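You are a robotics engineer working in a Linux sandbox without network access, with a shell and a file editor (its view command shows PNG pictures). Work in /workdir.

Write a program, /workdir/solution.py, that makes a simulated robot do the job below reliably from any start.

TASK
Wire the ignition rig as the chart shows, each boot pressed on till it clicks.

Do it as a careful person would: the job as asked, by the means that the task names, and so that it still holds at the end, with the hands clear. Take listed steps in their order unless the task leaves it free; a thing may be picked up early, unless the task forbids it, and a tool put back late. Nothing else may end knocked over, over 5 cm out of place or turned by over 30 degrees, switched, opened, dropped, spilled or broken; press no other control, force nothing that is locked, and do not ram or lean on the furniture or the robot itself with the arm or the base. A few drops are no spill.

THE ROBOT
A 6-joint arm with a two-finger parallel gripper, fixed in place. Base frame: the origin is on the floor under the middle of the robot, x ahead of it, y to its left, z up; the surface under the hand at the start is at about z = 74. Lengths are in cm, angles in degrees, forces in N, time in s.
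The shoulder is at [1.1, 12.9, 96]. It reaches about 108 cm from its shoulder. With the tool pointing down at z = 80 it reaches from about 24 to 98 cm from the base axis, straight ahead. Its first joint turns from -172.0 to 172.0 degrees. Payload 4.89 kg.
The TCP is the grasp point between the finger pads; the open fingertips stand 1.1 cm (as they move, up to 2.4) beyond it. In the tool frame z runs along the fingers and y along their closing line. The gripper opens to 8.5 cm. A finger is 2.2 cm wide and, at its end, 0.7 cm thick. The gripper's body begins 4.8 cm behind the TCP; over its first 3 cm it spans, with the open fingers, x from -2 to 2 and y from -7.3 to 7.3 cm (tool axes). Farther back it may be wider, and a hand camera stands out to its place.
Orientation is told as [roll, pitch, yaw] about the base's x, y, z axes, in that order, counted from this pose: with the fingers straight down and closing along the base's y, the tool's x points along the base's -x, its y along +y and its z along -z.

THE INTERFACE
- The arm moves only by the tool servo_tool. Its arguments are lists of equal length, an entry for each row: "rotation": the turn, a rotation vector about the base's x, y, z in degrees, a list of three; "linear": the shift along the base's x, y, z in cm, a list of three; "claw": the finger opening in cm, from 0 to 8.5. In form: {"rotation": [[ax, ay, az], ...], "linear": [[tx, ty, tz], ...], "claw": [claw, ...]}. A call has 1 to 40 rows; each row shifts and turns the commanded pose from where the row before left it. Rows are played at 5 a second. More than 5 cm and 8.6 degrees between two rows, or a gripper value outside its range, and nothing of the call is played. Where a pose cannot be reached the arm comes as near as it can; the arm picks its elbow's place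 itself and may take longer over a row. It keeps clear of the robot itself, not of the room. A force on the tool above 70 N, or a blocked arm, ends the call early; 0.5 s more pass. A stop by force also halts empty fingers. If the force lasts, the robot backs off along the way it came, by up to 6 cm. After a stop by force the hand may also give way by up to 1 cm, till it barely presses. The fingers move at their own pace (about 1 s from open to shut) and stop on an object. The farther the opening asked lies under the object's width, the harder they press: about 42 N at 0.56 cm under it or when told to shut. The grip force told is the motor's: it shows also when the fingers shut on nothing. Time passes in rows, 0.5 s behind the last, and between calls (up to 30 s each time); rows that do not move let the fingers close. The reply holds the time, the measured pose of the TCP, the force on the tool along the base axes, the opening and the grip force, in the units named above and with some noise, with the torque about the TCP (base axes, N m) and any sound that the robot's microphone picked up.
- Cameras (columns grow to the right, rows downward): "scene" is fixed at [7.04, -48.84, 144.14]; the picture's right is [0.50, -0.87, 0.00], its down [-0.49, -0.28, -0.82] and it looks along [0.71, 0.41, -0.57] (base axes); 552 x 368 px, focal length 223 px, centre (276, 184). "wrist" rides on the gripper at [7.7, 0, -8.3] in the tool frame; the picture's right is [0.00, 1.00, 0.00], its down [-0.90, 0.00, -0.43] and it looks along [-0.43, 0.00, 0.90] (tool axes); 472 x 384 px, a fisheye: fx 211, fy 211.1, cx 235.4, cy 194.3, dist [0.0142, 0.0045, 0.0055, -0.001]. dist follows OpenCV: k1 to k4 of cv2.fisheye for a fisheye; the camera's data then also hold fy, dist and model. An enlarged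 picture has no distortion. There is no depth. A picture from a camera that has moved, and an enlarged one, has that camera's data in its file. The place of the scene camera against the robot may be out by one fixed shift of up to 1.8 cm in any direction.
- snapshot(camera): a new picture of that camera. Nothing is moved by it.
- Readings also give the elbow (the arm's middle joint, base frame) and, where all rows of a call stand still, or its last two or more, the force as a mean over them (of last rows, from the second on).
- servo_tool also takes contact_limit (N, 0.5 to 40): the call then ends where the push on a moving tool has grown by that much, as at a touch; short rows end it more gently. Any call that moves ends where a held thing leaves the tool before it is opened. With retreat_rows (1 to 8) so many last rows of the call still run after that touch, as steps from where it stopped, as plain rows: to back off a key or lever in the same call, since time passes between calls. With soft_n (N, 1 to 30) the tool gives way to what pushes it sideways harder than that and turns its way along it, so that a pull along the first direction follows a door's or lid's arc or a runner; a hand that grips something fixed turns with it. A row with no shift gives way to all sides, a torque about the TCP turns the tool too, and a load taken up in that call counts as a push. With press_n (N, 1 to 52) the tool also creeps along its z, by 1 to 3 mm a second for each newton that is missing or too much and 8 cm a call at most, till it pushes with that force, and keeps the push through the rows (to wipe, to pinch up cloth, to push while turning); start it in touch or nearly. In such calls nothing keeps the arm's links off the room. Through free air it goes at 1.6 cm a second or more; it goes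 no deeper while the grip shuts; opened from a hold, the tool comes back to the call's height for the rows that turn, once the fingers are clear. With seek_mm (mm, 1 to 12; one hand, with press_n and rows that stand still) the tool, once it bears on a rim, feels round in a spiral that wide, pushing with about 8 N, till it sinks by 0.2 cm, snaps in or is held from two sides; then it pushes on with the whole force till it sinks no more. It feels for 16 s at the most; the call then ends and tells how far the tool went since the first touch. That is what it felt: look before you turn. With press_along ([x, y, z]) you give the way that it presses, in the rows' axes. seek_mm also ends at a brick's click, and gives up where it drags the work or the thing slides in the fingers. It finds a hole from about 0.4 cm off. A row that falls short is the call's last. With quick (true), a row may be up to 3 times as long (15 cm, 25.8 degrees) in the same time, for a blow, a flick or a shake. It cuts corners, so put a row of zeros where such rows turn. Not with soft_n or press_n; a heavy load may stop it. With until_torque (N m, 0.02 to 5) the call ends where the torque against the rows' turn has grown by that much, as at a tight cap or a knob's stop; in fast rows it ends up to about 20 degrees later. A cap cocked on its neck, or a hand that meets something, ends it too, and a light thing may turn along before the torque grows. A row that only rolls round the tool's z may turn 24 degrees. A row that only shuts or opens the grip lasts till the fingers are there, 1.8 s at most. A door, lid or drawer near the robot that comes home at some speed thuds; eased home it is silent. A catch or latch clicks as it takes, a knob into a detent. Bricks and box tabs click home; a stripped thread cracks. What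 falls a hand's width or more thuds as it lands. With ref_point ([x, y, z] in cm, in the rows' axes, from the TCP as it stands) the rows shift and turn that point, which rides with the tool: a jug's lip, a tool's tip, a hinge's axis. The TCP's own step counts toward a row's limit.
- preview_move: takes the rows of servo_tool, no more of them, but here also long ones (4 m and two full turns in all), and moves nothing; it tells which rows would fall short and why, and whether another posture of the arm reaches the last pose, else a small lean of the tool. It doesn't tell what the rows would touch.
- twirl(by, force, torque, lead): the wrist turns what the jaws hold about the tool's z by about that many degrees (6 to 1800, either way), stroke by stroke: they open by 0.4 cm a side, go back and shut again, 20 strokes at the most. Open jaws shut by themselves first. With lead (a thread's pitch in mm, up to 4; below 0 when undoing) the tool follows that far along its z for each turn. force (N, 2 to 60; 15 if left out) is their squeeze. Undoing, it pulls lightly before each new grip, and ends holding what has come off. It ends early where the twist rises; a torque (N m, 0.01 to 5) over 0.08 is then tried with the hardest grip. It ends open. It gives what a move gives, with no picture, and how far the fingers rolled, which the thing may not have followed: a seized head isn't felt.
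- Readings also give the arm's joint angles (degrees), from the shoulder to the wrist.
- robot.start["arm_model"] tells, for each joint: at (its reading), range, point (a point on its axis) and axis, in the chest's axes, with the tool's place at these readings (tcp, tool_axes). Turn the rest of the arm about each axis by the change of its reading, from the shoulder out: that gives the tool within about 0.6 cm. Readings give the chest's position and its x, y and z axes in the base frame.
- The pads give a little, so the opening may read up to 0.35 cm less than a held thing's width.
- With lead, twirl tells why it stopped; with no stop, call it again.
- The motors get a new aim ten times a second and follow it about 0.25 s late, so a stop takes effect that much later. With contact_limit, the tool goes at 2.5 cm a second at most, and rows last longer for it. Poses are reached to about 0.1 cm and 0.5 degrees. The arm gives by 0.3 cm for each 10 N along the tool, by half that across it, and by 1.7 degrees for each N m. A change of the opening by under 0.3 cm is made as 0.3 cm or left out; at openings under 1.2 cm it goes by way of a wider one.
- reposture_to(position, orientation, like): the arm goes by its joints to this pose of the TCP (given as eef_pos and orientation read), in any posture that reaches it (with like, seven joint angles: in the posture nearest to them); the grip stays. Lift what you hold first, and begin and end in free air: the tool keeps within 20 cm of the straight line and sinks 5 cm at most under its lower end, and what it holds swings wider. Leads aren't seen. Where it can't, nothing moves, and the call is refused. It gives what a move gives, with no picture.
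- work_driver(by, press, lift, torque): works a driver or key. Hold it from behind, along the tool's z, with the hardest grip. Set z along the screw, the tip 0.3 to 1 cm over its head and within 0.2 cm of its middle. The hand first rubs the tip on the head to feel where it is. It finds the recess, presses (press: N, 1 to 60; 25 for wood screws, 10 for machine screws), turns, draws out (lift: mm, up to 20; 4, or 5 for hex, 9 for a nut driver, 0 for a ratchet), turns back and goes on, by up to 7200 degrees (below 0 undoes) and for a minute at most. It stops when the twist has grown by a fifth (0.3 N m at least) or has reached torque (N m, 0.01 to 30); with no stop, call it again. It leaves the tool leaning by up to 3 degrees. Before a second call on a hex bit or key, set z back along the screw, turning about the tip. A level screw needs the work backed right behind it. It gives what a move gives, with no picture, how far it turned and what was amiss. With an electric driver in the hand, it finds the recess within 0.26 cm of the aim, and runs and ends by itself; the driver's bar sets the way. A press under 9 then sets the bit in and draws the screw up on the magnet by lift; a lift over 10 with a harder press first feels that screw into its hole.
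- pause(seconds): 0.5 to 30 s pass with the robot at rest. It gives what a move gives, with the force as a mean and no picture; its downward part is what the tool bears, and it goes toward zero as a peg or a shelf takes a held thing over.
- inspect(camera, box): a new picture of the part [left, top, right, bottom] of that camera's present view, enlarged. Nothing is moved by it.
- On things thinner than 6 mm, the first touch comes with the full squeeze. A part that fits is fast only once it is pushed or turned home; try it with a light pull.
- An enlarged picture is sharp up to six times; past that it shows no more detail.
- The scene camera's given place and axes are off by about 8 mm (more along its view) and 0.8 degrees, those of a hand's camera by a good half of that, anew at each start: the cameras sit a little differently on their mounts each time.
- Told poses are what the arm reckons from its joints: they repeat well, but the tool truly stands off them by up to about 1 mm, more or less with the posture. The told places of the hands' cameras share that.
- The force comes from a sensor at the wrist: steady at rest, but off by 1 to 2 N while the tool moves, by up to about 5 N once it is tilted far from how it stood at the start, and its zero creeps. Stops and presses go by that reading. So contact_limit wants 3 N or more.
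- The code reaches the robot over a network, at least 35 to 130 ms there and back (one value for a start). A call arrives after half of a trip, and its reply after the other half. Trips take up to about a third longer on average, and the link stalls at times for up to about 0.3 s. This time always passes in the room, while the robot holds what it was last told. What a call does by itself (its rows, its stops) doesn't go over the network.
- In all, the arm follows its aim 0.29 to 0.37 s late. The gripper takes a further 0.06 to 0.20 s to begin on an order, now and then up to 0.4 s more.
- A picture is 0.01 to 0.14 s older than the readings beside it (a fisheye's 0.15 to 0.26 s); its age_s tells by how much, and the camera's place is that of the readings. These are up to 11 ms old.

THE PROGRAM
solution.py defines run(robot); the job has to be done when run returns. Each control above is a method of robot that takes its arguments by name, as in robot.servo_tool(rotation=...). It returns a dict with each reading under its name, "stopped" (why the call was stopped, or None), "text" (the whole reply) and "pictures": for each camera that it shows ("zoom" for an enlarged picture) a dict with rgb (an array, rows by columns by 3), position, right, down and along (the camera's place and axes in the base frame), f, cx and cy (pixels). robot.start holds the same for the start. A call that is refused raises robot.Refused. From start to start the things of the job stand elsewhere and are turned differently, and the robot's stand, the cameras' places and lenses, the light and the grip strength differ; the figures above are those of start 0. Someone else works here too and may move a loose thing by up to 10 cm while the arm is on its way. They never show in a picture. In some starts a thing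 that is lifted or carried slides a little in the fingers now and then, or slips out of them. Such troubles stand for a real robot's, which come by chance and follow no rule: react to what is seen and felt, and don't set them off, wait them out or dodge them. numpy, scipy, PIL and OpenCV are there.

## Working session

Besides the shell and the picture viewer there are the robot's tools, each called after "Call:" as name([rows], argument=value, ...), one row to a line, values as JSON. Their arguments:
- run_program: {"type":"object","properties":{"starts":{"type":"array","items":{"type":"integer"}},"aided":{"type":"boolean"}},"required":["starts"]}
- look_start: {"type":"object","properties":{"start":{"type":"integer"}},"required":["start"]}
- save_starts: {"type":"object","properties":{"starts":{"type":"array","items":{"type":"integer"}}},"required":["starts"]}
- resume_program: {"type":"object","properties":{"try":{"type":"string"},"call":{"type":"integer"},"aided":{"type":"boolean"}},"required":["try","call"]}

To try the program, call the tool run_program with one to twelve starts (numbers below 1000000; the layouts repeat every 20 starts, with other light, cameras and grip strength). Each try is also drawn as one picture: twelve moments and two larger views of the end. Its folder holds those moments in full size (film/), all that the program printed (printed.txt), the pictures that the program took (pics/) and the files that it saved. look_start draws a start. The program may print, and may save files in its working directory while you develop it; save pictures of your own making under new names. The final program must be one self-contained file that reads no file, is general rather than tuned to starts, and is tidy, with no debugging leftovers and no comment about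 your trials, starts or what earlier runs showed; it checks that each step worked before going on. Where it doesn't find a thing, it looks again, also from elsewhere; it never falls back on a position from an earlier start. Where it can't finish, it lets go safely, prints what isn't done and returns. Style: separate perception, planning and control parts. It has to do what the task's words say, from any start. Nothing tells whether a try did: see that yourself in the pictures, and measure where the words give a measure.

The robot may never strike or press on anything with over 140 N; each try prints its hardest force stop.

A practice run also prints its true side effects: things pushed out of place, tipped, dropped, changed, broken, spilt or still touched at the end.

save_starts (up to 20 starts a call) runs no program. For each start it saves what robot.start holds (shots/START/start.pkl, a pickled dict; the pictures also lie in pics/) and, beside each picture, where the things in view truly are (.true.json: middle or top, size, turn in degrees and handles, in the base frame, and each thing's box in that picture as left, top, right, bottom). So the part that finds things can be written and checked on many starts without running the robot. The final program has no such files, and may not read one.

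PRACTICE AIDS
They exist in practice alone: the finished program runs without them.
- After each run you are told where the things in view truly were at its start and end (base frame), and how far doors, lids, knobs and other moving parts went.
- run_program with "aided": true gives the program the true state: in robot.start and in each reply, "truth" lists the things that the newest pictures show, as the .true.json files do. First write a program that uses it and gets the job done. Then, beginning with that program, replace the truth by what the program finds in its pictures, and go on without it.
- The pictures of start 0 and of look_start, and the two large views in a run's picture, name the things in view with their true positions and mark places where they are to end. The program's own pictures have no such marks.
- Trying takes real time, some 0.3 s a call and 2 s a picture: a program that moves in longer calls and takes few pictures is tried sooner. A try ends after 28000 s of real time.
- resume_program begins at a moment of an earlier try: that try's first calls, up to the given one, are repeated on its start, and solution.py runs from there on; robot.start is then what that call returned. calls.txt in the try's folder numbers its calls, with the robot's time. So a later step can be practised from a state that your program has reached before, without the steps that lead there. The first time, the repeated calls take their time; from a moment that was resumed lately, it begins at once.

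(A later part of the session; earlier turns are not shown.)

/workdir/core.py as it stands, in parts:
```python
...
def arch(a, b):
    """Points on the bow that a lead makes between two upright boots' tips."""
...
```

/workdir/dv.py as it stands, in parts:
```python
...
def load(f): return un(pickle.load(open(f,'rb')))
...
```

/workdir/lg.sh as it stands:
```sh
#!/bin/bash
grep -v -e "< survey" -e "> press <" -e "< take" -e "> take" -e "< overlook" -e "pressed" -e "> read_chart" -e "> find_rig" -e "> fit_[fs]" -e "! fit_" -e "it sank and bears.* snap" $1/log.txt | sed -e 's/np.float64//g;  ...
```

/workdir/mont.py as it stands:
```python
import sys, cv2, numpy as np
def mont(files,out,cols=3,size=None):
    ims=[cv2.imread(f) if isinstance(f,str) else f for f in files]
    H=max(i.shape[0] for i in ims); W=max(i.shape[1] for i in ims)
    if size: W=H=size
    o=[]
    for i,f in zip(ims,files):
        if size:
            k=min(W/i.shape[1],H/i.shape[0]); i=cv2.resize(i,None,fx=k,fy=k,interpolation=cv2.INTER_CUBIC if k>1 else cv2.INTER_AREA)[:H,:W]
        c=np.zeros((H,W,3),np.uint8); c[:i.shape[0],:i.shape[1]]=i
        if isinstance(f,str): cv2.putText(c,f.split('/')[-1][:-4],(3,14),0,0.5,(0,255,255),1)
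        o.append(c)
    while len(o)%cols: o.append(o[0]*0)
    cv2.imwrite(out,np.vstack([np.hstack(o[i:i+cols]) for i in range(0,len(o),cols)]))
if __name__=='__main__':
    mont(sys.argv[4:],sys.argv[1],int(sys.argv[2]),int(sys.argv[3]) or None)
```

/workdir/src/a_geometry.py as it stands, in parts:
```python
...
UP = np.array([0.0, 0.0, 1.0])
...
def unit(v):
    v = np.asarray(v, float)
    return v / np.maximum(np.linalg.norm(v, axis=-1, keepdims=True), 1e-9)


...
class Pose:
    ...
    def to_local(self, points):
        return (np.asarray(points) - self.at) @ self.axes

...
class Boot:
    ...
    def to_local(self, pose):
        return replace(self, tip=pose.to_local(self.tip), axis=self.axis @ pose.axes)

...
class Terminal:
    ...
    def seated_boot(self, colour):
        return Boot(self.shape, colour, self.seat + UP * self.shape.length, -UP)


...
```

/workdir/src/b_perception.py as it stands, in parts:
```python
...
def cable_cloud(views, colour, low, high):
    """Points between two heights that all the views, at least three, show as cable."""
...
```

```bash
cd /workdir && ./lg.sh runs/020_start5 190 | grep -v "^ "
```

```text
[22] calibrate 6 (array([56.6 , -18.57, 73.89]), (0.09), array([-0.36, -0.02, -0.18, -0.19, -0.21, -0.23]))
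[25] > fit_lead red plug 1 rear left tower
[25] > overlook [[-3, 35], [-3, -28]]
[31] > survey [60.8 -47.4 74.17] 12.15 30 [0, 90, -90, 45, -45, 135, -135] 7
[40] < find_boots [<red short mid [60.65 -38.8 74.77] ax [0.23 0.97 -0.02] s 0.75>] 7.4s
[40] > lay_elsewhere Scene [<red short mid [60.65 -38.8 74.77] ax [0.23 0.97 -0.02] s 0.75>]
[40] approach 16 ('P([60.7 -38.4 76.6] h-103 z[0. 0. -1.])', (0.17), 3.38)
[52] > survey [38.61 -19.61 75.19] 15 30 [0, 90, -90, 45, -45, 135, -135] 7
[61] < find_boots [<red long mid [45.35 -14.38 74.74] ax [0.18 0.98 0.01] s 0.90>, <red short mid [38.52 -13.8 74.71] ax [-0.02 1. 0.02] s 0.72>] 2.9s
[61] approach 16 ('P([45.1 -15.7 76.1] h-101 z[0.17 0.89 -0.43])', (0.46), 3.1799999999999997)
[72] < boot_in_hand <red long mid [-0.44 0. 2.1 ] ax [0.44 0. 0.9 ] s 0.47> 0.2s
[73] plan1 -6.4 P([45. -15.8 107. ] h-101 z[-0.08 -0.42 -0.9 ]) P([67.6 -2.8 88.8] h-40 z[0.34 -0.28 -0.9 ])
[74] > press_on <red long mid [-0.44 0. 2.1 ] ax [0.44 0. 0.9 ] s 0.47> plug 1
[76] < boot_in_hand <red long mid [-0.27 0. 2.14] ax [0.43 0. 0.9 ] s 0.55> 0.2s
[80] < press True 0.0s
[82] > survey [66.1 -6.6 80.55] 12 55 [0, 50, -50, 90, -90, 25, -25, 125, -125] 27 8
[91] < find_boots [<red short mid [66.45 -7.3 80.58] ax [0.11 0.05 -0.99] s 0.83>, <red long mid [68.6 -3.61 83.19] ax [0.02 0.01 -1. ] s 0.76>] 2.3s
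[91] approach 36 ('P([64.8 -7.8 81.7] h15 z[0.75 0.21 -0.63])', (0.61), 3.38)
[101] < boot_in_hand <red short mid [-0.16 0. 2.06] ax [0.69 0. 0.72] s 0.78> 0.2s
[101] plan2 P([64.8 -7.7 81.6] h15 z[0.75 0.21 -0.63]) P([57.8 -17.2 87.2] h40 z[0.53 0.45 -0.72]) top 13.9 side [43, 36, 18]
[102] > press_on <red short mid [-0.16 0. 2.06] ax [0.69 0. 0.72] s 0.78> rear left tower
[104] < boot_in_hand <red short mid [-0.15 0. 2.04] ax [0.69 0. 0.72] s 0.65> 0.2s
[109] < press True 0.0s
[111] > fit_lead red plug 3 rear right tower
[111] > overlook [[-3, 35], [-3, -28]]
[117] > survey [62.6 20. 74.17] 12.17 30 [0, 90, -90, 45, -45, 135, -135] 7
[126] < find_boots [<red long mid [62.18 11.58 74.71] ax [-0.34 -0.94 -0.02] s 0.83>, <red short mid [57.85 12.6 74.81] ax [-0.34 -0.94 -0.07] s 0.78>] 2.7s
[126] approach 16 ('P([62.6 12.8 76.1] h70 z[-0.3 -0.84 -0.46])', (0.39), 3.1799999999999997)
[136] < boot_in_hand <red long mid [-0.46 0. 1.81] ax [0.45 0. 0.89] s 0.57> 0.2s
[137] plan1 4.4 P([62.6 12.8 106.8] h71 z[0.15 0.43 -0.89]) P([68.8 -20.1 88.5] h100 z[-0.08 0.45 -0.89])
[138] > press_on <red long mid [-0.46 0. 1.81] ax [0.45 0. 0.89] s 0.57> plug 3
[140] < boot_in_hand <red long mid [-0.4 0. 1.72] ax [0.45 0. 0.89] s 0.54> 0.3s
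[143] < press True 0.0s
[145] > survey [64.73 -19.56 80.58] 12 55 [0, 50, -50, 90, -90, 25, -25, 125, -125] 27 8
[154] < find_boots [<red short mid [58.97 -16.18 82.51] ax [-0.01 -0.02 -1. ] s 0.94>, <red long mid [68.61 -18.93 83.25] ax [-0. 0.05 -1. ] s 0.74>, <red short mid [64.73 -19.48 80.02] ax [
[154] approach 28 ('P([64.5 -20.8 81.3] h89 z[0.14 0.57 -0.81])', (0.83), 3.38)
[164] < boot_in_hand <red short mid [-0.25 0. 1.92] ax [0.5 0. 0.87] s 0.61> 0.2s
[164] plan2 P([64.5 -20.8 81.4] h89 z[0.13 0.57 -0.81]) P([59. -22.1 87.4] h90 z[-0. 0.5 -0.87]) top 13.9 side [-79, -78, -78]
[165] > press_on <red short mid [-0.25 0. 1.92] ax [0.5 0. 0.87] s 0.61> rear right tower
[167] < boot_in_hand <red short mid [-0.24 0. 1.9 ] ax [0.49 0. 0.87] s 0.66> 0.2s
[171] < press True 0.0s
[173] > fit_lead blue coil centre tower
[173] > overlook [[-3, 35], [-3, -28]]
[179] > survey [41.8 11. 74.17] 12.52 30 [0, 90, -90, 45, -45, 135, -135] 7
[188] < find_boots [<blue short mid [37.26 3.72 74.76] ax [-0.3 -0.95 -0.07] s 0.78>, <blue short mid [41.44 2.38 74.79] ax [-0.31 -0.95 -0.07] s 0.72>] 2.2s
[188] approach 16 ('P([37.7 5. 76.2] h73 z[-0.26 -0.83 -0.5 ])', (0.34), 3.38)
[188] approach 16 ('P([41.9 3.7 76.2] h72 z[-0.26 -0.82 -0.5 ])', (0.31), 3.38)
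[198] < boot_in_hand <blue short mid [-0.47 0. 1.93] ax [0.53 0. 0.85] s 0.58> 0.2s
[199] plan1 4.5 P([41.9 3.6 106.9] h72 z[0.16 0.5 -0.85]) P([57.1 -3.9 89.8] h-150 z[-0.46 -0.26 -0.85])
[200] > press_on <blue short mid [-0.47 0. 1.93] ax [0.53 0. 0.85] s 0.58> coil
[202] < boot_in_hand <blue short mid [-0.47 0. 1.76] ax [0.5 0. 0.86] s 0.54> 0.2s
[207] < press True 0.0s
[209] > survey [57.88 -7.96 82.02] 12 55 [0, 50, -50, 90, -90, 25, -25, 125, -125] 27 8
[218] < find_boots [<blue short mid [57.46 -8.72 81.54] ax [-0.17 0.17 -0.97] s 0.96>, <blue short mid [55.88 -4.57 85.12] ax [-0.02 -0.01 -1. ] s 0.92>, <red short mid [58.94 -16.15 82.56] 
[218] approach 10 ('P([57.4 -10.3 83.2] h77 z[-0.02 0.63 -0.78])', (80.1), 3.38)
[222] ! take the boot has moved
[222] > recover
[225] > survey [57.88 -7.96 82.02] 12 55 [0, 50, -50, 90, -90, 25, -25, 125, -125] 27 8
[226] reply servo_tool None pop [1.3, -0.3, 2.3]
[234] < find_boots [<red short mid [58.94 -16.17 82.56] ax [-0.02 -0.02 -1. ] s 0.95>, <blue short mid [57.44 -8.66 81.15] ax [-0.18 0.19 -0.97] s 0.94>, <blue short mid [55.88 -4.58 85.11] 
[234] approach 5 ('P([58.5 -10.2 82.5] h121 z[-0.44 0.65 -0.62])', (100.42), 2.6799999999999997)
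[239] reply servo_tool stopped in row 4: the force on the tool changed by as much as was asked; the commanded pose now lies on the ro None [6.1, -3.9, 10.9]
[239] ! take the hand did not get where it was sent (stopped in row 4: the force on the tool changed by as much as was asked; the commanded pose now lies on the row's line, as far along as t
[239] > recover
[242] > survey [57.88 -7.96 82.02] 12 55 [0, 50, -50, 90, -90, 25, -25, 125, -125] 27 8
[251] < find_boots [<blue short mid [55.89 -4.58 85.1 ] ax [-0.02 -0.01 -1. ] s 0.93>, <blue short mid [57.46 -8.65 81.13] ax [-0.18 0.19 -0.97] s 0.90>, <red long mid [68.53 -3.63 83.2 ] ax
[251] approach 5 ('P([58.5 -10.2 82.5] h121 z[-0.44 0.65 -0.62])', (104.08), 2.6799999999999997)
[256] reply servo_tool stopped in row 4: the force on the tool changed by as much as was asked; the commanded pose now lies on the ro None [3.6, -5.1, 8.6]
[256] ! take the hand did not get where it was sent (stopped in row 4: the force on the tool changed by as much as was asked; the commanded pose now lies on the row's line, as far along as t
[256] > recover
[259] > survey [57.88 -7.96 82.02] 12 55 [0, 50, -50, 90, -90, 25, -25, 125, -125] 27 8
[268] < find_boots [<blue short mid [57.46 -8.63 81.12] ax [-0.18 0.19 -0.97] s 0.94>, <blue short mid [55.89 -4.57 85.1 ] ax [-0.01 -0. -1. ] s 0.93>, <red long mid [68.57 -3.62 83.18] ax [
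[268] approach 4 ('P([58.4 -10.1 82.6] h121 z[-0.4 0.58 -0.71])', (109.14), 3.38)
[278] < boot_in_hand <blue short mid [-0.07 0. 2.28] ax [0.5 0. 0.87] s 0.50> 0.2s
[278] plan2 P([58.4 -10.1 82.6] h121 z[-0.4 0.59 -0.7 ]) P([55.7 -19.3 89. ] h40 z[0.38 0.32 -0.87]) top 17.9 side [-8, -8, -48, -28, 19, 53]
[279] > press_on <blue short mid [-0.07 0. 2.28] ax [0.5 0. 0.87] s 0.50> centre tower
[281] < boot_in_hand <blue short mid [0. 0. 2.31] ax [0.51 0. 0.86] s 0.52> 0.2s
[284] < press True 0.0s
[286] > fit_lead red plug 2 front left tower
[286] > overlook [[-3, 35], [-3, -28]]
[292] > survey [46.6 -48.2 74.17] 12.35 30 [0, 90, -90, 45, -45, 135, -135] 7
[301] < find_boots [<red long mid [47.82 -39.77 74.6 ] ax [-0.15 0.99 -0.01] s 0.87>, <red short mid [43.39 -39.9 74.78] ax [-0.13 0.99 -0.02] s 0.74>] 3.1s
[301] approach 8 ('P([48. -41.1 76.1] h-81 z[-0.13 0.89 -0.44])', (1.02), 3.1799999999999997)
[309] < boot_in_hand <red long mid [-0.53 0. 2.04] ax [0.45 0. 0.89] s 0.51> 0.2s
[310] plan1 -4.4 P([48. -41.1 106.9] h-81 z[0.07 -0.45 -0.89]) P([69.8 -10.6 88.7] h-150 z[-0.39 -0.23 -0.89])
[311] > press_on <red long mid [-0.53 0. 2.04] ax [0.45 0. 0.89] s 0.51> plug 2
[313] < boot_in_hand <red long mid [-0.49 0. 2.07] ax [0.45 0. 0.89] s 0.44> 0.2s
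[319] < press True 0.0s
[321] > survey [66.61 -7.88 80.59] 12 55 [0, 50, -50, 90, -90, 25, -25, 125, -125] 27 8
[330] < find_boots [<red long mid [68.51 -18.73 83.24] ax [0.07 -0.03 -1. ] s 0.88>, <red long mid [68.74 -3.75 83.19] ax [-0.07 0.08 -0.99] s 0.86>, <red short mid [66.3 -8.21 80.55] ax [0.
[330] approach 25 ('P([65.1 -6.8 82. ] h-45 z[0.5 -0.6 -0.62])', (11.68), 2.6799999999999997)
[335] reply servo_tool stopped in row 4: the force on the tool changed by as much as was asked; the commanded pose now lies on the ro None [3.3, 5.2, 4.3]
[335] ! take the hand did not get where it was sent (stopped in row 4: the force on the tool changed by as much as was asked; the commanded pose now lies on the row's line, as far along as t
[335] > recover
[338] > survey [66.61 -7.88 80.59] 12 55 [0, 50, -50, 90, -90, 25, -25, 125, -125] 27 8
[347] < find_boots [<red long mid [68.51 -18.74 83.25] ax [0.08 -0.02 -1. ] s 0.92>, <red long mid [68.71 -3.75 83.23] ax [-0.06 0.08 -1. ] s 0.89>, <red short mid [66.29 -8.22 80.57] ax [0.
[347] approach 21 ('P([65.1 -6.8 82.1] h-45 z[0.5 -0.6 -0.62])', (8.68), 2.6799999999999997)
[352] reply servo_tool stopped in row 4: the force on the tool changed by as much as was asked; the commanded pose now lies on the ro None [2.7, 4.7, 3.6]
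[352] ! take the hand did not get where it was sent (stopped in row 4: the force on the tool changed by as much as was asked; the commanded pose now lies on the row's line, as far along as t
[352] > recover
[355] > survey [66.61 -7.88 80.59] 12 55 [0, 50, -50, 90, -90, 25, -25, 125, -125] 27 8
[364] < find_boots [<red long mid [68.74 -3.76 83.21] ax [-0.06 0.08 -0.99] s 0.92>, <red long mid [68.53 -18.74 83.23] ax [0.08 -0.03 -1. ] s 0.90>, <red short mid [66.31 -8.22 80.55] ax [0
[364] approach 24 ('P([65. -7.9 82.4] h0 z[0.51 -0.14 -0.85])', (61.29), 3.38)
[368] ! take the boot has moved
[368] > recover
[371] > survey [66.61 -7.88 80.59] 12 55 [0, 50, -50, 90, -90, 25, -25, 125, -125] 27 8
[380] < find_boots [<red long mid [68.53 -18.72 83.2 ] ax [0.07 -0.03 -1. ] s 0.92>, <red long mid [68.71 -3.75 83.22] ax [-0.06 0.08 -1. ] s 0.86>, <red short mid [66.51 -8.51 80.1 ] ax [0.
[380] approach 9 ('P([65.1 -8.2 81.8] h0 z[0.55 -0.17 -0.82])', (73.96), 3.38)
[384] ! take the boot has moved
[384] > recover
[387] > survey [66.61 -7.88 80.59] 12 55 [0, 50, -50, 90, -90, 25, -25, 125, -125] 27 8
[396] < find_boots [<red long mid [68.48 -18.74 83.3 ] ax [0.07 -0.03 -1. ] s 0.89>, <red short mid [66.8 -8.14 80.13] ax [0.08 -0.18 -0.98] s 0.88>, <red long mid [68.72 -3.74 83.22] ax [-0
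[396] approach 8 ('P([65.5 -8.5 82. ] h31 z[0.5 0.1 -0.86])', (77.73), 2.6799999999999997)
[406] < boot_in_hand <red short mid [-0.1 0. 2.45] ax [0.51 0. 0.86] s 0.70> 0.2s
[406] > recover
[411] > survey [66.61 -7.88 80.59] 12 55 [0, 50, -50, 90, -90, 25, -25, 125, -125] 27 8
[420] < find_boots [<red long mid [68.71 -3.74 83.22] ax [-0.05 0.06 -1. ] s 0.92>, <red long mid [68.52 -18.74 83.25] ax [0.07 -0.03 -1. ] s 0.90>, <blue short mid [55.93 -4.57 85.22] ax [0
[420] approach 8 ('P([65.3 -8.3 81.9] h15 z[0.55 -0.02 -0.84])', (55.99), 2.6799999999999997)
[428] < boot_in_hand <red short mid [-0.2 0. 2.3] ax [0.51 0. 0.86] s 0.71> 0.2s
[428] plan2 P([65.3 -8.3 81.9] h15 z[0.54 -0.02 -0.84]) P([52.9 -16.5 87.7] h10 z[0.51 0.09 -0.86]) top 13.9 side [-74, -32, -14, 9]
[428] ^^^^^^^^^^^^^^^^^^^^^^^^^^^^^^^^^^^^^
Refused: row 4 steps farther than a row can; nothing moved
```

```bash
cd /workdir && python3 dv.py 3 520 runs/020_start5/find_boots_0218.pkl runs/020_start5/find_boots_0330.pkl
```

```text
(no output)
```

View /workdir/v/a.png

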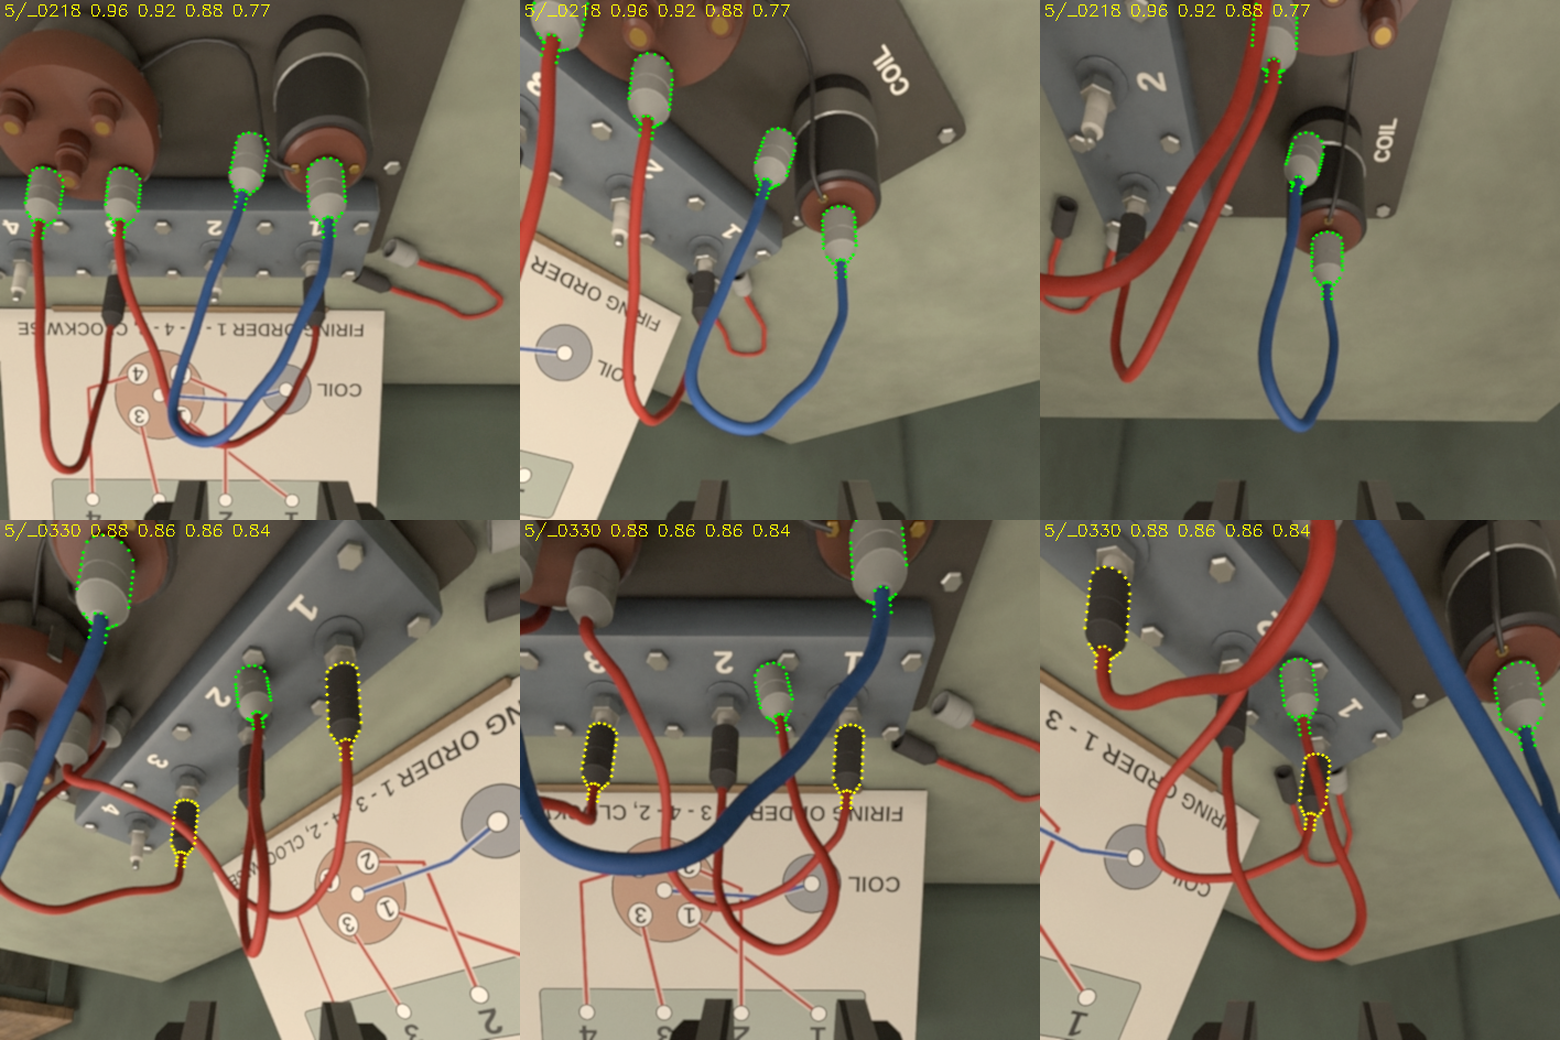

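```bash
cd /workdir && nproc && cat > t24.py <<'E'
from dv import *
vs,c,r,rig,bs=load('runs/020_start5/find_boots_0218.pkl')
cl=rig.frame.to_local(cable_cloud(vs,'red',rig.table+8,rig.table+27))
a,b=np.array([12,14.9,11.3]),np.array([2.35,2.35,10.15])
u=unit((b-a)*[1,1,0]); w=np.cross(UP,u)
P=np.column_stack([(cl-a)@u,(cl-a)@w,cl[:,2]]); P=P[np.abs(P[:,1])<3.5]
A=arch(a,b)
for s in np.arange(0,16.5,1.5):
    m=np.abs(P[:,0]-s)<.3; k=np.abs((A-a)@u-s).argmin()
    print(s, P[m][:,1:].mean(0) if m.any() else None, A[k,2].round(1))
for run,n,t in (('020_start5',91,'plug 1'),('020_start5',154,'plug 3'),('020_start5',218,'coil')):
    vs,c,r,rig,bs=load(f'runs/{run}/find_boots_{n:04d}.pkl'); col='blue' if t=='coil' else 'red'
    cl=cable_cloud(vs,col,rig.table+6,rig.table+27); a=rig.terminals[t].seated_boot(col).tip
    p=min(bs,key=lambda b:np.linalg.norm(b.middle-c)); u=unit((p.tip-a)*[1,1,0]); w=np.cross(UP,u)
    P=(cl-a)@np.array([u,w,UP]).T; P=P[(np.abs(P[:,1])<2.5)&(P[:,0]<9)&(P[:,0]>-2)]
    print(t,'partner',(p.tip-a)@np.array([u,w,UP]).T, p.axis@np.array([u,w,UP]).T,'top',P[P[:,2].argmax()])
    print('   ',[ (z,np.round(np.percentile(P[np.abs(P[:,2]-z)<.4,0],[10,90]),1).tolist()) for z in (0.5,3,6,8,10)])
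E
python3 t24.py
```

```text
2
0.0 None 11.3
1.5 None 17.0
3.0 [ 0.77 18.8 ] 18.7
4.5 [ 0.85 20.32] 19.5
6.0 [ 1.04 21.29] 20.0
7.5 None 20.1
9.0 [ 1.45 21.35] 19.9
10.5 None 19.5
12.0 [ 1.04 18.2 ] 18.7
13.5 [ 0.73 15.83] 17.3
15.0 [ 0.31 13.58] 14.6
plug 1 partner [ 4.39  0.   -3.01] [-0.1   0.07 -0.99] top [ 4.66  0.02 11.21]
    [(0.5, [-0.1, 5.0]), (3, [0.1, 3.8]), (6, [0.4, 6.4]), (8, [1.0, 7.1]), (10, [2.2, 6.8])]
plug 3 partner [ 4.19 -0.   -3.59] [-0.17 -0.05 -0.98] top [ 5.1   0.07 11.36]
    [(0.5, [1.6, 5.2]), (3, [3.0, 6.1]), (6, [0.9, 6.6]), (8, [1.8, 6.9]), (10, [2.8, 7.1])]
coil partner [ 4.79  0.   -3.51] [-0.22 -0.09 -0.97] top [ 5.84 -0.44 11.44]
    [(0.5, [0.0, 5.9]), (3, [0.2, 6.8]), (6, [1.3, 7.7]), (8, [2.3, 8.2]), (10, [3.8, 8.3])]
```

```bash
cd /workdir && ls -la . src runs | head -100 && wc -l src/*.py && cat build.sh lg.sh
```

```text
.:
total 356
drwxr-xr-x  8 agent agent  4096 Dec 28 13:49 .
drwxr-xr-x 22 root  root   4096 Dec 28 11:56 ..
-rw-r--r--  1 agent agent  1147 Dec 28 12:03 ba0.py
-rw-r--r--  1 agent agent  1314 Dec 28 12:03 ba1.py
-rwxr-xr-x  1 agent agent   160 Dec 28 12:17 build.sh
-rw-r--r--  1 agent agent 76725 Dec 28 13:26 core.py
-rw-r--r--  1 agent agent  4217 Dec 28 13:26 dev_log.py
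-rw-r--r--  1 agent agent  1388 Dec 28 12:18 dev_metro.py
-rw-r--r--  1 agent agent   924 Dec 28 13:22 dev_peek.py
-rw-r--r--  1 agent agent  2262 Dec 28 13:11 dev_seek.py
-rw-r--r--  1 agent agent  1690 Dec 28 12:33 dv.py
-rw-r--r--  1 agent agent   176 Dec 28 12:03 e0.npy
-rw-r--r--  1 agent agent   841 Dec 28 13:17 ih.py
-rwxr-xr-x  1 agent agent   274 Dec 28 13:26 lg.sh
-rw-r--r--  1 agent agent  4508 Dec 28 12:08 lib0.py
-rw-r--r--  1 agent agent     0 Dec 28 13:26 log.txt
-rw-r--r--  1 agent agent   831 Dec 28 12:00 mont.py
-rw-r--r--  1 agent agent  2391 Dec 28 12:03 ortho.py
drwxr-xr-x  2 agent agent  4096 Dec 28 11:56 pics
drwxr-xr-x 34 agent agent  4096 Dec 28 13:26 runs
drwxr-xr-x 22 agent agent  4096 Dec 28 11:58 shots
-rw-r--r--  1 agent agent 80942 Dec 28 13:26 solution.py
drwxr-xr-x  2 agent agent  4096 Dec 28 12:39 src
drwxr-xr-x  3 agent agent  4096 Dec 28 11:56 start0
-rw-r--r--  1 agent agent   586 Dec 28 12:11 t1.py
-rw-r--r--  1 agent agent   750 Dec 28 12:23 t10.py
-rw-r--r--  1 agent agent  1092 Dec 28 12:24 t11.py
-rw-r--r--  1 agent agent   519 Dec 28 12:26 t12.py
-rw-r--r--  1 agent agent   502 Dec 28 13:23 t13.py
-rw-r--r--  1 agent agent   274 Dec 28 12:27 t14.py
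-rw-r--r--  1 agent agent   424 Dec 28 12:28 t15.py
-rw-r--r--  1 agent agent   226 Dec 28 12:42 t16.py
-rw-r--r--  1 agent agent   274 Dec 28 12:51 t17.py
-rw-r--r--  1 agent agent  1925 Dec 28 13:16 t18.py
-rw-r--r--  1 agent agent  2480 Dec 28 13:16 t18_new.py
-rw-r--r--  1 agent agent   347 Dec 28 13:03 t19.py
-rw-r--r--  1 agent agent  3260 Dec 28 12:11 t2.py
-rw-r--r--  1 agent agent  1404 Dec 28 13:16 t20.py
-rw-r--r--  1 agent agent   617 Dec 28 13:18 t21.py
-rw-r--r--  1 agent agent   639 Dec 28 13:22 t22.py
-rw-r--r--  1 agent agent   510 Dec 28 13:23 t23.py
-rw-r--r--  1 agent agent  1182 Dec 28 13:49 t24.py
-rw-r--r--  1 agent agent   903 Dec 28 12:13 t3.py
-rw-r--r--  1 agent agent   387 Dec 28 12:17 t4.py
-rw-r--r--  1 agent agent   605 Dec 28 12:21 t5.py
-rw-r--r--  1 agent agent  1495 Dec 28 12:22 t6.py
-rw-r--r--  1 agent agent  1109 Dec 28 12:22 t7.py
-rw-r--r--  1 agent agent   895 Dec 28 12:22 t8.py
-rw-r--r--  1 agent agent  1937 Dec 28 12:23 t9.py
drwxr-xr-x  2 agent agent  4096 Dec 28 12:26 v

runs:
total 136
drwxr-xr-x 34 agent agent 4096 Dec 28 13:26 .
drwxr-xr-x  8 agent agent 4096 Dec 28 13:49 ..
drwxr-xr-x  3 agent agent 4096 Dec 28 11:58 002_start1
drwxr-xr-x  4 agent agent 4096 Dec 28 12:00 003_start0
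drwxr-xr-x  4 agent agent 4096 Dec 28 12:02 004_start0
drwxr-xr-x  4 agent agent 4096 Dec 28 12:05 005_start0
drwxr-xr-x  4 agent agent 4096 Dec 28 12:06 006_start0
drwxr-xr-x  4 agent agent 4096 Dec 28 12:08 007_start1
drwxr-xr-x  4 agent agent 4096 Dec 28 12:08 007_start10
drwxr-xr-x  4 agent agent 4096 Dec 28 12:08 007_start14
drwxr-xr-x  4 agent agent 4096 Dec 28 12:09 007_start18
drwxr-xr-x  4 agent agent 4096 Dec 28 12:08 007_start19
drwxr-xr-x  4 agent agent 4096 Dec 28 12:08 007_start2
drwxr-xr-x  4 agent agent 4096 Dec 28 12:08 007_start3
drwxr-xr-x  4 agent agent 4096 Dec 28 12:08 007_start5
drwxr-xr-x  4 agent agent 4096 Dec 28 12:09 007_start6
drwxr-xr-x  4 agent agent 4096 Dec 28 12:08 007_start8
drwxr-xr-x  4 agent agent 4096 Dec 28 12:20 008_start0
drwxr-xr-x  4 agent agent 4096 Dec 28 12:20 008_start2
drwxr-xr-x  4 agent agent 4096 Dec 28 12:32 009_start5
drwxr-xr-x  4 agent agent 4096 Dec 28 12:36 010_start5
drwxr-xr-x  4 agent agent 4096 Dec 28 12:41 011_start5
drwxr-xr-x  4 agent agent 4096 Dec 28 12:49 012_start5
drwxr-xr-x  4 agent agent 4096 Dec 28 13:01 013_start4
drwxr-xr-x  4 agent agent 4096 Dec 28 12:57 013_start5
drwxr-xr-x  4 agent agent 4096 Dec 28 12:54 013_start7
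drwxr-xr-x  4 agent agent 4096 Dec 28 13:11 014_start5
drwxr-xr-x  4 agent agent 4096 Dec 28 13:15 015_start5
drwxr-xr-x  4 agent agent 4096 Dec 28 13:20 016_start4
drwxr-xr-x  3 agent agent 4096 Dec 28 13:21 017_start4
drwxr-xr-x  4 agent agent 4096 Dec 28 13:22 018_start4
drwxr-xr-x  4 agent agent 4096 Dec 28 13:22 019_start4
drwxr-xr-x  4 agent agent 4096 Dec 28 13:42 020_start4
drwxr-xr-x  4 agent agent 4096 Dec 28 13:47 020_start5

src:
total 96
drwxr-xr-x 2 agent agent  4096 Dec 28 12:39 .
drwxr-xr-x 8 agent agent  4096 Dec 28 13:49 ..
-rw-r--r-- 1 agent agent  8559 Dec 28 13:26 a_geometry.py
-rw-r--r-- 1 agent agent 27413 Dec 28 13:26 b_perception.py
-rw-r--r-- 1 agent agent 22102 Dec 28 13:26 c_planning.py
-rw-r--r-- 1 agent agent  5108 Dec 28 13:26 d_control.py
-rw-r--r-- 1 agent agent 13543 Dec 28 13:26 e_job.py
  232 src/a_geometry.py
  535 src/b_perception.py
  409 src/c_planning.py
  112 src/d_control.py
  271 src/e_job.py
 1559 total
#!/bin/bash
cd /workdir; cat src/[a-z]_*.py > solution.py; cp solution.py core.py
if [ -n "$1" ]; then cat "$1" >> solution.py; fi
python3 -c "import solution"
#!/bin/bash
grep -v -e "< survey" -e "> press <" -e "< take" -e "> take" -e "< overlook" -e "pressed" -e "> read_chart" -e "> find_rig" -e "> fit_[fs]" -e "! fit_" -e "it sank and bears.* snap" $1/log.txt | sed -e 's/np.float64//g; s/  */ /g; s/\[ /[/g' | cut -c1-${2:-200}
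```

```bash
cd /workdir && cat src/a_geometry.py && cat src/d_control.py
```

```text
"""Wire the ignition rig as its chart shows, pressing each boot on till it clicks.

A lead is picked up by one boot with a slanted hand, turned upright and pressed
on.  It keeps its U shape, so its other boot then hangs beside the first; that
one is found, taken and pressed on in turn.

Lengths are in cm, angles in degrees, forces in N.
"""
from contextlib import suppress
from dataclasses import dataclass, replace
from functools import cached_property
from itertools import combinations, islice, product

import cv2
import numpy as np
from scipy.optimize import least_squares, linear_sum_assignment
from scipy.spatial import cKDTree
from scipy.spatial.transform import Rotation

# =============================================================================
# Geometry and the shapes of the parts
# =============================================================================

UP = np.array([0.0, 0.0, 1.0])
TOOL_DOWN = np.diag([-1.0, 1.0, -1.0])
CAMERA_IN_TOOL = np.array([7.7, 0.0, -8.3])
TABLE_GUESS = 74.0
BRASS_RADIUS = 0.37
CHAMFER = 0.04
CABLE_RADIUS = 0.28
CABLE_LENGTH = 28.0


class Setback(Exception):
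    """A step did not work; the job can go on after a new look."""


def unit(v):
    v = np.asarray(v, float)
    return v / np.maximum(np.linalg.norm(v, axis=-1, keepdims=True), 1e-9)


def turn(vector):
    """Rotation matrix of a rotation vector."""
    return Rotation.from_rotvec(vector, degrees=True).as_matrix()


def turn_of(matrix):
    """Rotation vector of a rotation matrix."""
    return Rotation.from_matrix(matrix).as_rotvec(degrees=True)


def bearing(angle):
    """Level unit vector at this angle from the x axis."""
    return np.array([np.cos(np.radians(angle)), np.sin(np.radians(angle)), 0.0])


def bearing_of(vector):
    return np.degrees(np.arctan2(vector[1], vector[0]))


def wrapped(angle):
    return (angle + 180) % 360 - 180


def angle_between(a, b):
    return np.degrees(np.arccos(np.clip(np.sum(unit(a) * unit(b), axis=-1), -1, 1)))


def across(axis):
    """Two unit vectors square to an axis and to each other."""
    first = unit(np.cross(axis, UP if abs(axis[2]) < 0.9 else [1.0, 0.0, 0.0]))
    return first, np.cross(axis, first)


def aligning(a, b):
    """The shortest rotation that takes direction a to direction b."""
    return turn(unit(np.cross(a, b)) * angle_between(a, b))


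def segment_distance(points, a, b):
    share = np.clip((points - a) @ (b - a) / np.sum((b - a) ** 2), 0, 1)
    return np.linalg.norm(points - a - share[..., None] * (b - a), axis=-1)


@dataclass(frozen=True, eq=False)
class Pose:
    """A place and three axes (the columns of a rotation) in the base frame."""
    at: np.ndarray
    axes: np.ndarray

    def to_world(self, points):
        return np.asarray(points) @ self.axes.T + self.at

    def to_local(self, points):
        return (np.asarray(points) - self.at) @ self.axes

    def shifted(self, by):
        return Pose(self.at + by, self.axes)

    def backed(self, distance):
        """This tool pose, drawn back along the fingers."""
        return self.shifted(-distance * self.axes[:, 2])


def tool_axes(heading, tilt):
    """Fingers leaning from straight down toward a heading, the camera trailing."""
    return turn(UP * heading) @ turn([0, -tilt, 0]) @ TOOL_DOWN


@dataclass(frozen=True)
class BootShape:
    """A cone from the cable to the shoulder, then a grooved tube to the mouth."""
    name: str
    neck: float
    radius: float
    shoulder: float
    groove: float
    length: float

    @property
    def flare(self):
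        return (self.radius - self.neck) / self.shoulder


SHORT = BootShape("short", neck=0.39, radius=0.94, shoulder=0.9, groove=1.8, length=3.18)
LONG = BootShape("long", neck=0.39, radius=0.84, shoulder=0.9, groove=2.19, length=4.19)


@dataclass(frozen=True, eq=False)
class Boot:
    """The cable enters at `tip`; `axis` points from there to the mouth."""
    shape: BootShape
    colour: str
    tip: np.ndarray
    axis: np.ndarray
    support: float = 0.0

    @property
    def mouth(self):
        return self.tip + self.axis * self.shape.length

    @property
    def middle(self):
        return self.tip + self.axis * self.shape.length / 2

    def to_world(self, pose):
        return replace(self, tip=pose.to_world(self.tip), axis=pose.axes @ self.axis)

    def to_local(self, pose):
        return replace(self, tip=pose.to_local(self.tip), axis=self.axis @ pose.axes)

    def distance(self, points):
        """About how far points lie outside the boot."""
        along = (points - self.tip) @ self.axis
        off = np.linalg.norm(points - self.tip - along[..., None] * self.axis, axis=-1)
        radius = np.interp(along, [0, self.shape.shoulder], [self.shape.neck, self.shape.radius])
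        return outside(off - radius, np.abs(along - self.shape.length / 2) - self.shape.length / 2)


def outside(*excess):
    """Signed distance from a box or cylinder, given the excess over each extent."""
    excess = np.stack(excess, axis=-1)
    return np.linalg.norm(np.maximum(excess, 0), axis=-1) + np.minimum(excess.max(axis=-1), 0)


@dataclass(frozen=True, eq=False)
class Terminal:
    """An upright post that takes a boot; `depth` is how far a boot goes on."""
    name: str
    shape: BootShape
    top: np.ndarray
    depth: float

    @property
    def seat(self):
        return self.top - UP * self.depth

    def seated_boot(self, colour):
        return Boot(self.shape, colour, self.seat + UP * self.shape.length, -UP)


class Rig:
    """The rig.  Its frame stands on the table under the cap: x to the chart, y left."""

    TOWERS = {"rear left tower": (2.35, 2.35, 8.37), "rear right tower": (2.35, -2.35, 8.37),
              "front left tower": (-2.35, 2.35, 8.37), "front right tower": (-2.35, -2.35, 8.37),
              "centre tower": (0.0, 0.0, 9.57), "coil": (-0.7, 14.0, 10.93)}
    PLUGS = {f"plug {n + 1}": (12.0, 14.9 - 7.6 * n, 9.1) for n in range(4)}
    PLATE = ((-7.0, -14.5, 0.0), (16.5, 21.5, 0.85))
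    HEAD = ((7.7, -12.0, 0.0), (15.4, 19.0, 4.2))
    BOLTS = ([(x, y, 1.35) for x in (-5.8, 6.6) for y in (-13.2, 20.2)]
             + [(x, y, 4.75) for x in (9.0, 14.5) for y in (-11.2, -4.0, 3.5, 11.0, 18.2)])
    CAP_RADIUS, CAP_TOP, COIL_RADIUS, COIL_TOP = 4.5, 6.6, 2.6, 9.2
    CHART_FOOT, CHART_LEAN, CHART_SIZE = (25.7, 3.6, 0.0), 30.0, (41.5, 30.5)

    def __init__(self, origin, yaw):
        self.yaw = yaw
        self.frame = Pose(np.asarray(origin, float), turn(UP * yaw))
        self.table = self.frame.at[2]
        self.terminals = {name: Terminal(name, SHORT, self.frame.to_world(top), 1.4)
                          for name, top in self.TOWERS.items()}
        self.terminals.update({name: Terminal(name, LONG, self.frame.to_world(top), 2.0)
                               for name, top in self.PLUGS.items()})
        self.posts = np.array(
            [(0, 0, self.CAP_TOP, self.CAP_RADIUS), (-0.7, 14.0, self.COIL_TOP, self.COIL_RADIUS)]
            + [(x, y, z, 0.65) for x, y, z in self.TOWERS.values()]
            + [(x, y, z - 1.45, 0.9) for x, y, z in self.TOWERS.values()]
            + [(x, y, z, 0.55) for x, y, z in self.PLUGS.values()]
            + [(x, y, z - 3.1, 0.95) for x, y, z in self.PLUGS.values()]
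            + [(x, y, z, 0.6) for x, y, z in self.BOLTS])
        right, up = np.array([0.0, -1.0, 0.0]), turn([0, self.CHART_LEAN, 0]) @ UP
        self.chart = Pose(self.frame.to_world(self.CHART_FOOT),
                          self.frame.axes @ np.column_stack([right, up, np.cross(right, up)]))

    def distance(self, points):
        """How far points lie from the rig and the chart."""
        local = self.frame.to_local(points)
        gaps = [outside(*np.moveaxis(np.maximum(low - local, local - high), -1, 0))
                for low, high in (self.PLATE, self.HEAD)]
        off = np.linalg.norm(local[..., None, :2] - self.posts[:, :2], axis=-1) - self.posts[:, 3]
        gaps.append(outside(off, local[..., None, 2] - self.posts[:, 2]).min(axis=-1))
        x, y, z = np.moveaxis(self.chart.to_local(points), -1, 0)
        width, height = self.CHART_SIZE
        gaps.append(outside(np.abs(x) - width / 2 - 1, y - height - 1, z - 1, -z - 14))
        return np.min(gaps, axis=0)

    def screens(self, points):
        """Which points lie in the chart, the cap, the coil or the room that fitted leads take up."""
        local = self.frame.to_local(points)
        bows = np.all((local > (-5, -9, 8)) & (local < (14, 17, 24)), axis=-1)
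        return bows | (self.distance(points) < 0.6)


# =============================================================================
# Control
# =============================================================================

class Hand:
    """Moves the tool, works the fingers and takes pictures."""

    MAX_ROWS = 40

    def __init__(self, robot):
        self.robot = robot
        self.mount = np.zeros(6)
        self._read(robot.start)
        self.claw = min(8.5, self.opening)
        self.lens = robot.start["pictures"]["wrist"]
        told = View(self.lens, self.mount).camera
        self.camera_in_tool = Pose(self.pose.to_local(told.at), self.pose.axes.T @ told.axes)

    def _read(self, reply):
        axes = Rotation.from_euler("xyz", reply["orientation"], degrees=True).as_matrix() @ TOOL_DOWN
        self.pose = Pose(np.array(reply["eef_pos"], float), axes)
        self.force = np.array(reply["force"], float)
        self.opening = reply["opening"]
        self.stopped = reply.get("stopped")
        self.heard = str(reply.get("heard", ""))

    def rows(self, shifts, turns=None, **options):
        """Play rows with the grip as it is; True if they all ran."""
        turns = np.zeros((len(shifts), 3)) if turns is None else turns
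        for first in range(0, len(shifts), self.MAX_ROWS):
            part = slice(first, first + self.MAX_ROWS)
            self._read(self.robot.servo_tool(rotation=np.asarray(turns[part], float).tolist(),
                                             linear=np.asarray(shifts[part], float).tolist(),
                                             claw=[self.claw] * len(shifts[part]), **options))
            if self.stopped:
                return False
        return True

    def rest(self, seconds=0.5):
        self._read(self.robot.pause(seconds=seconds))

    def follow(self, poses, guard=None):
        """Go through the poses; a push of `guard` ends the move with a Setback."""
        chain = [self.pose] + list(poses) + [poses[-1]]
        shifts = [b.at - a.at for a, b in zip(chain, chain[1:])]
        turns = [turn_of(b.axes @ a.axes.T) for a, b in zip(chain, chain[1:])]
        done = self.rows(shifts, turns, **({"contact_limit": guard} if guard else {}))
        if not done or np.linalg.norm(self.pose.at - poses[-1].at) > 1.0:
            raise Setback(f"the hand did not get where it was sent ({self.stopped or 'it fell short'})")

    def move(self, goal, step=2.5, guard=None):
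        self.follow(between(self.pose, goal, step=step), guard)

    def settle(self, goal):
        """Take out what the last move fell short by."""
        for _ in range(2):
            miss = np.linalg.norm(goal.at - self.pose.at), np.linalg.norm(turn_of(goal.axes @ self.pose.axes.T))
            if miss[0] > 0.05 or miss[1] > 0.4:
                self.move(goal, step=1.0)

    def set_opening(self, claw):
        self.claw = float(claw)
        self.rows(np.zeros((3, 3)))

    def overview(self):
        self.rest()
        return View(self.robot.snapshot(camera="wrist")["pictures"]["wrist"], self.mount)

    def close_up(self, point, radius, rest=True):
        """An enlarged picture of what lies within a radius of a point."""
        if rest:
            self.rest()
        axes = self.pose.axes @ self.camera_in_tool.axes
        now = View({**self.lens, "position": self.pose.to_world(self.camera_in_tool.at),
                    "right": axes[:, 0], "down": axes[:, 1], "along": axes[:, 2]}, self.mount)
        size = np.array(now.rgb.shape[1::-1])
        half = np.clip(now.focal[0] * np.arctan2(radius, np.linalg.norm(point - now.camera.at)), 39, 130)
        middle = np.clip(now.project(point), half, size - half)
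        box = [int(value) for value in np.r_[middle - half, middle + half]]
        return View(self.robot.inspect(camera="wrist", box=box)["pictures"]["zoom"], self.mount)

    def press(self, held, terminal, force, rocking):
        """Push the held boot down over a terminal; True at the click.

        The tool feels for the post.  If the boot then sticks part way on, it is rocked.
        """
        self.rest()
        zero = self.force
        pushing = {"press_n": force, "press_along": [0, 0, -1]}
        self.rows(np.zeros((5, 3)), seek_mm=5, **pushing)
        clicked = self.clicked()
        if terminal.top[2] - self.pose.to_world(held.mouth)[2] > 0.4:
            for sweep in (rocking, -2 * rocking, rocking):
                if not clicked:
                    turns = [self.pose.axes[:, 1] * sweep / 6] * 6 + [np.zeros(3)] * 2
                    self.rows(np.zeros((8, 3)), turns, ref_point=(terminal.top - self.pose.at).tolist(), **pushing)
                    clicked = self.clicked()
        self.ease(zero)
        return clicked

    def clicked(self):
        return any(sound in self.heard for sound in ("snap", "click"))

    def ease(self, zero):
        """Give way till the force is back at its reading in free air."""
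        for _ in range(5):
            push = self.force - zero
            if np.linalg.norm(push) < 4:
                break
            self.rows([push * [0.012, 0.012, 0.028]] + [np.zeros(3)] * 3)
```

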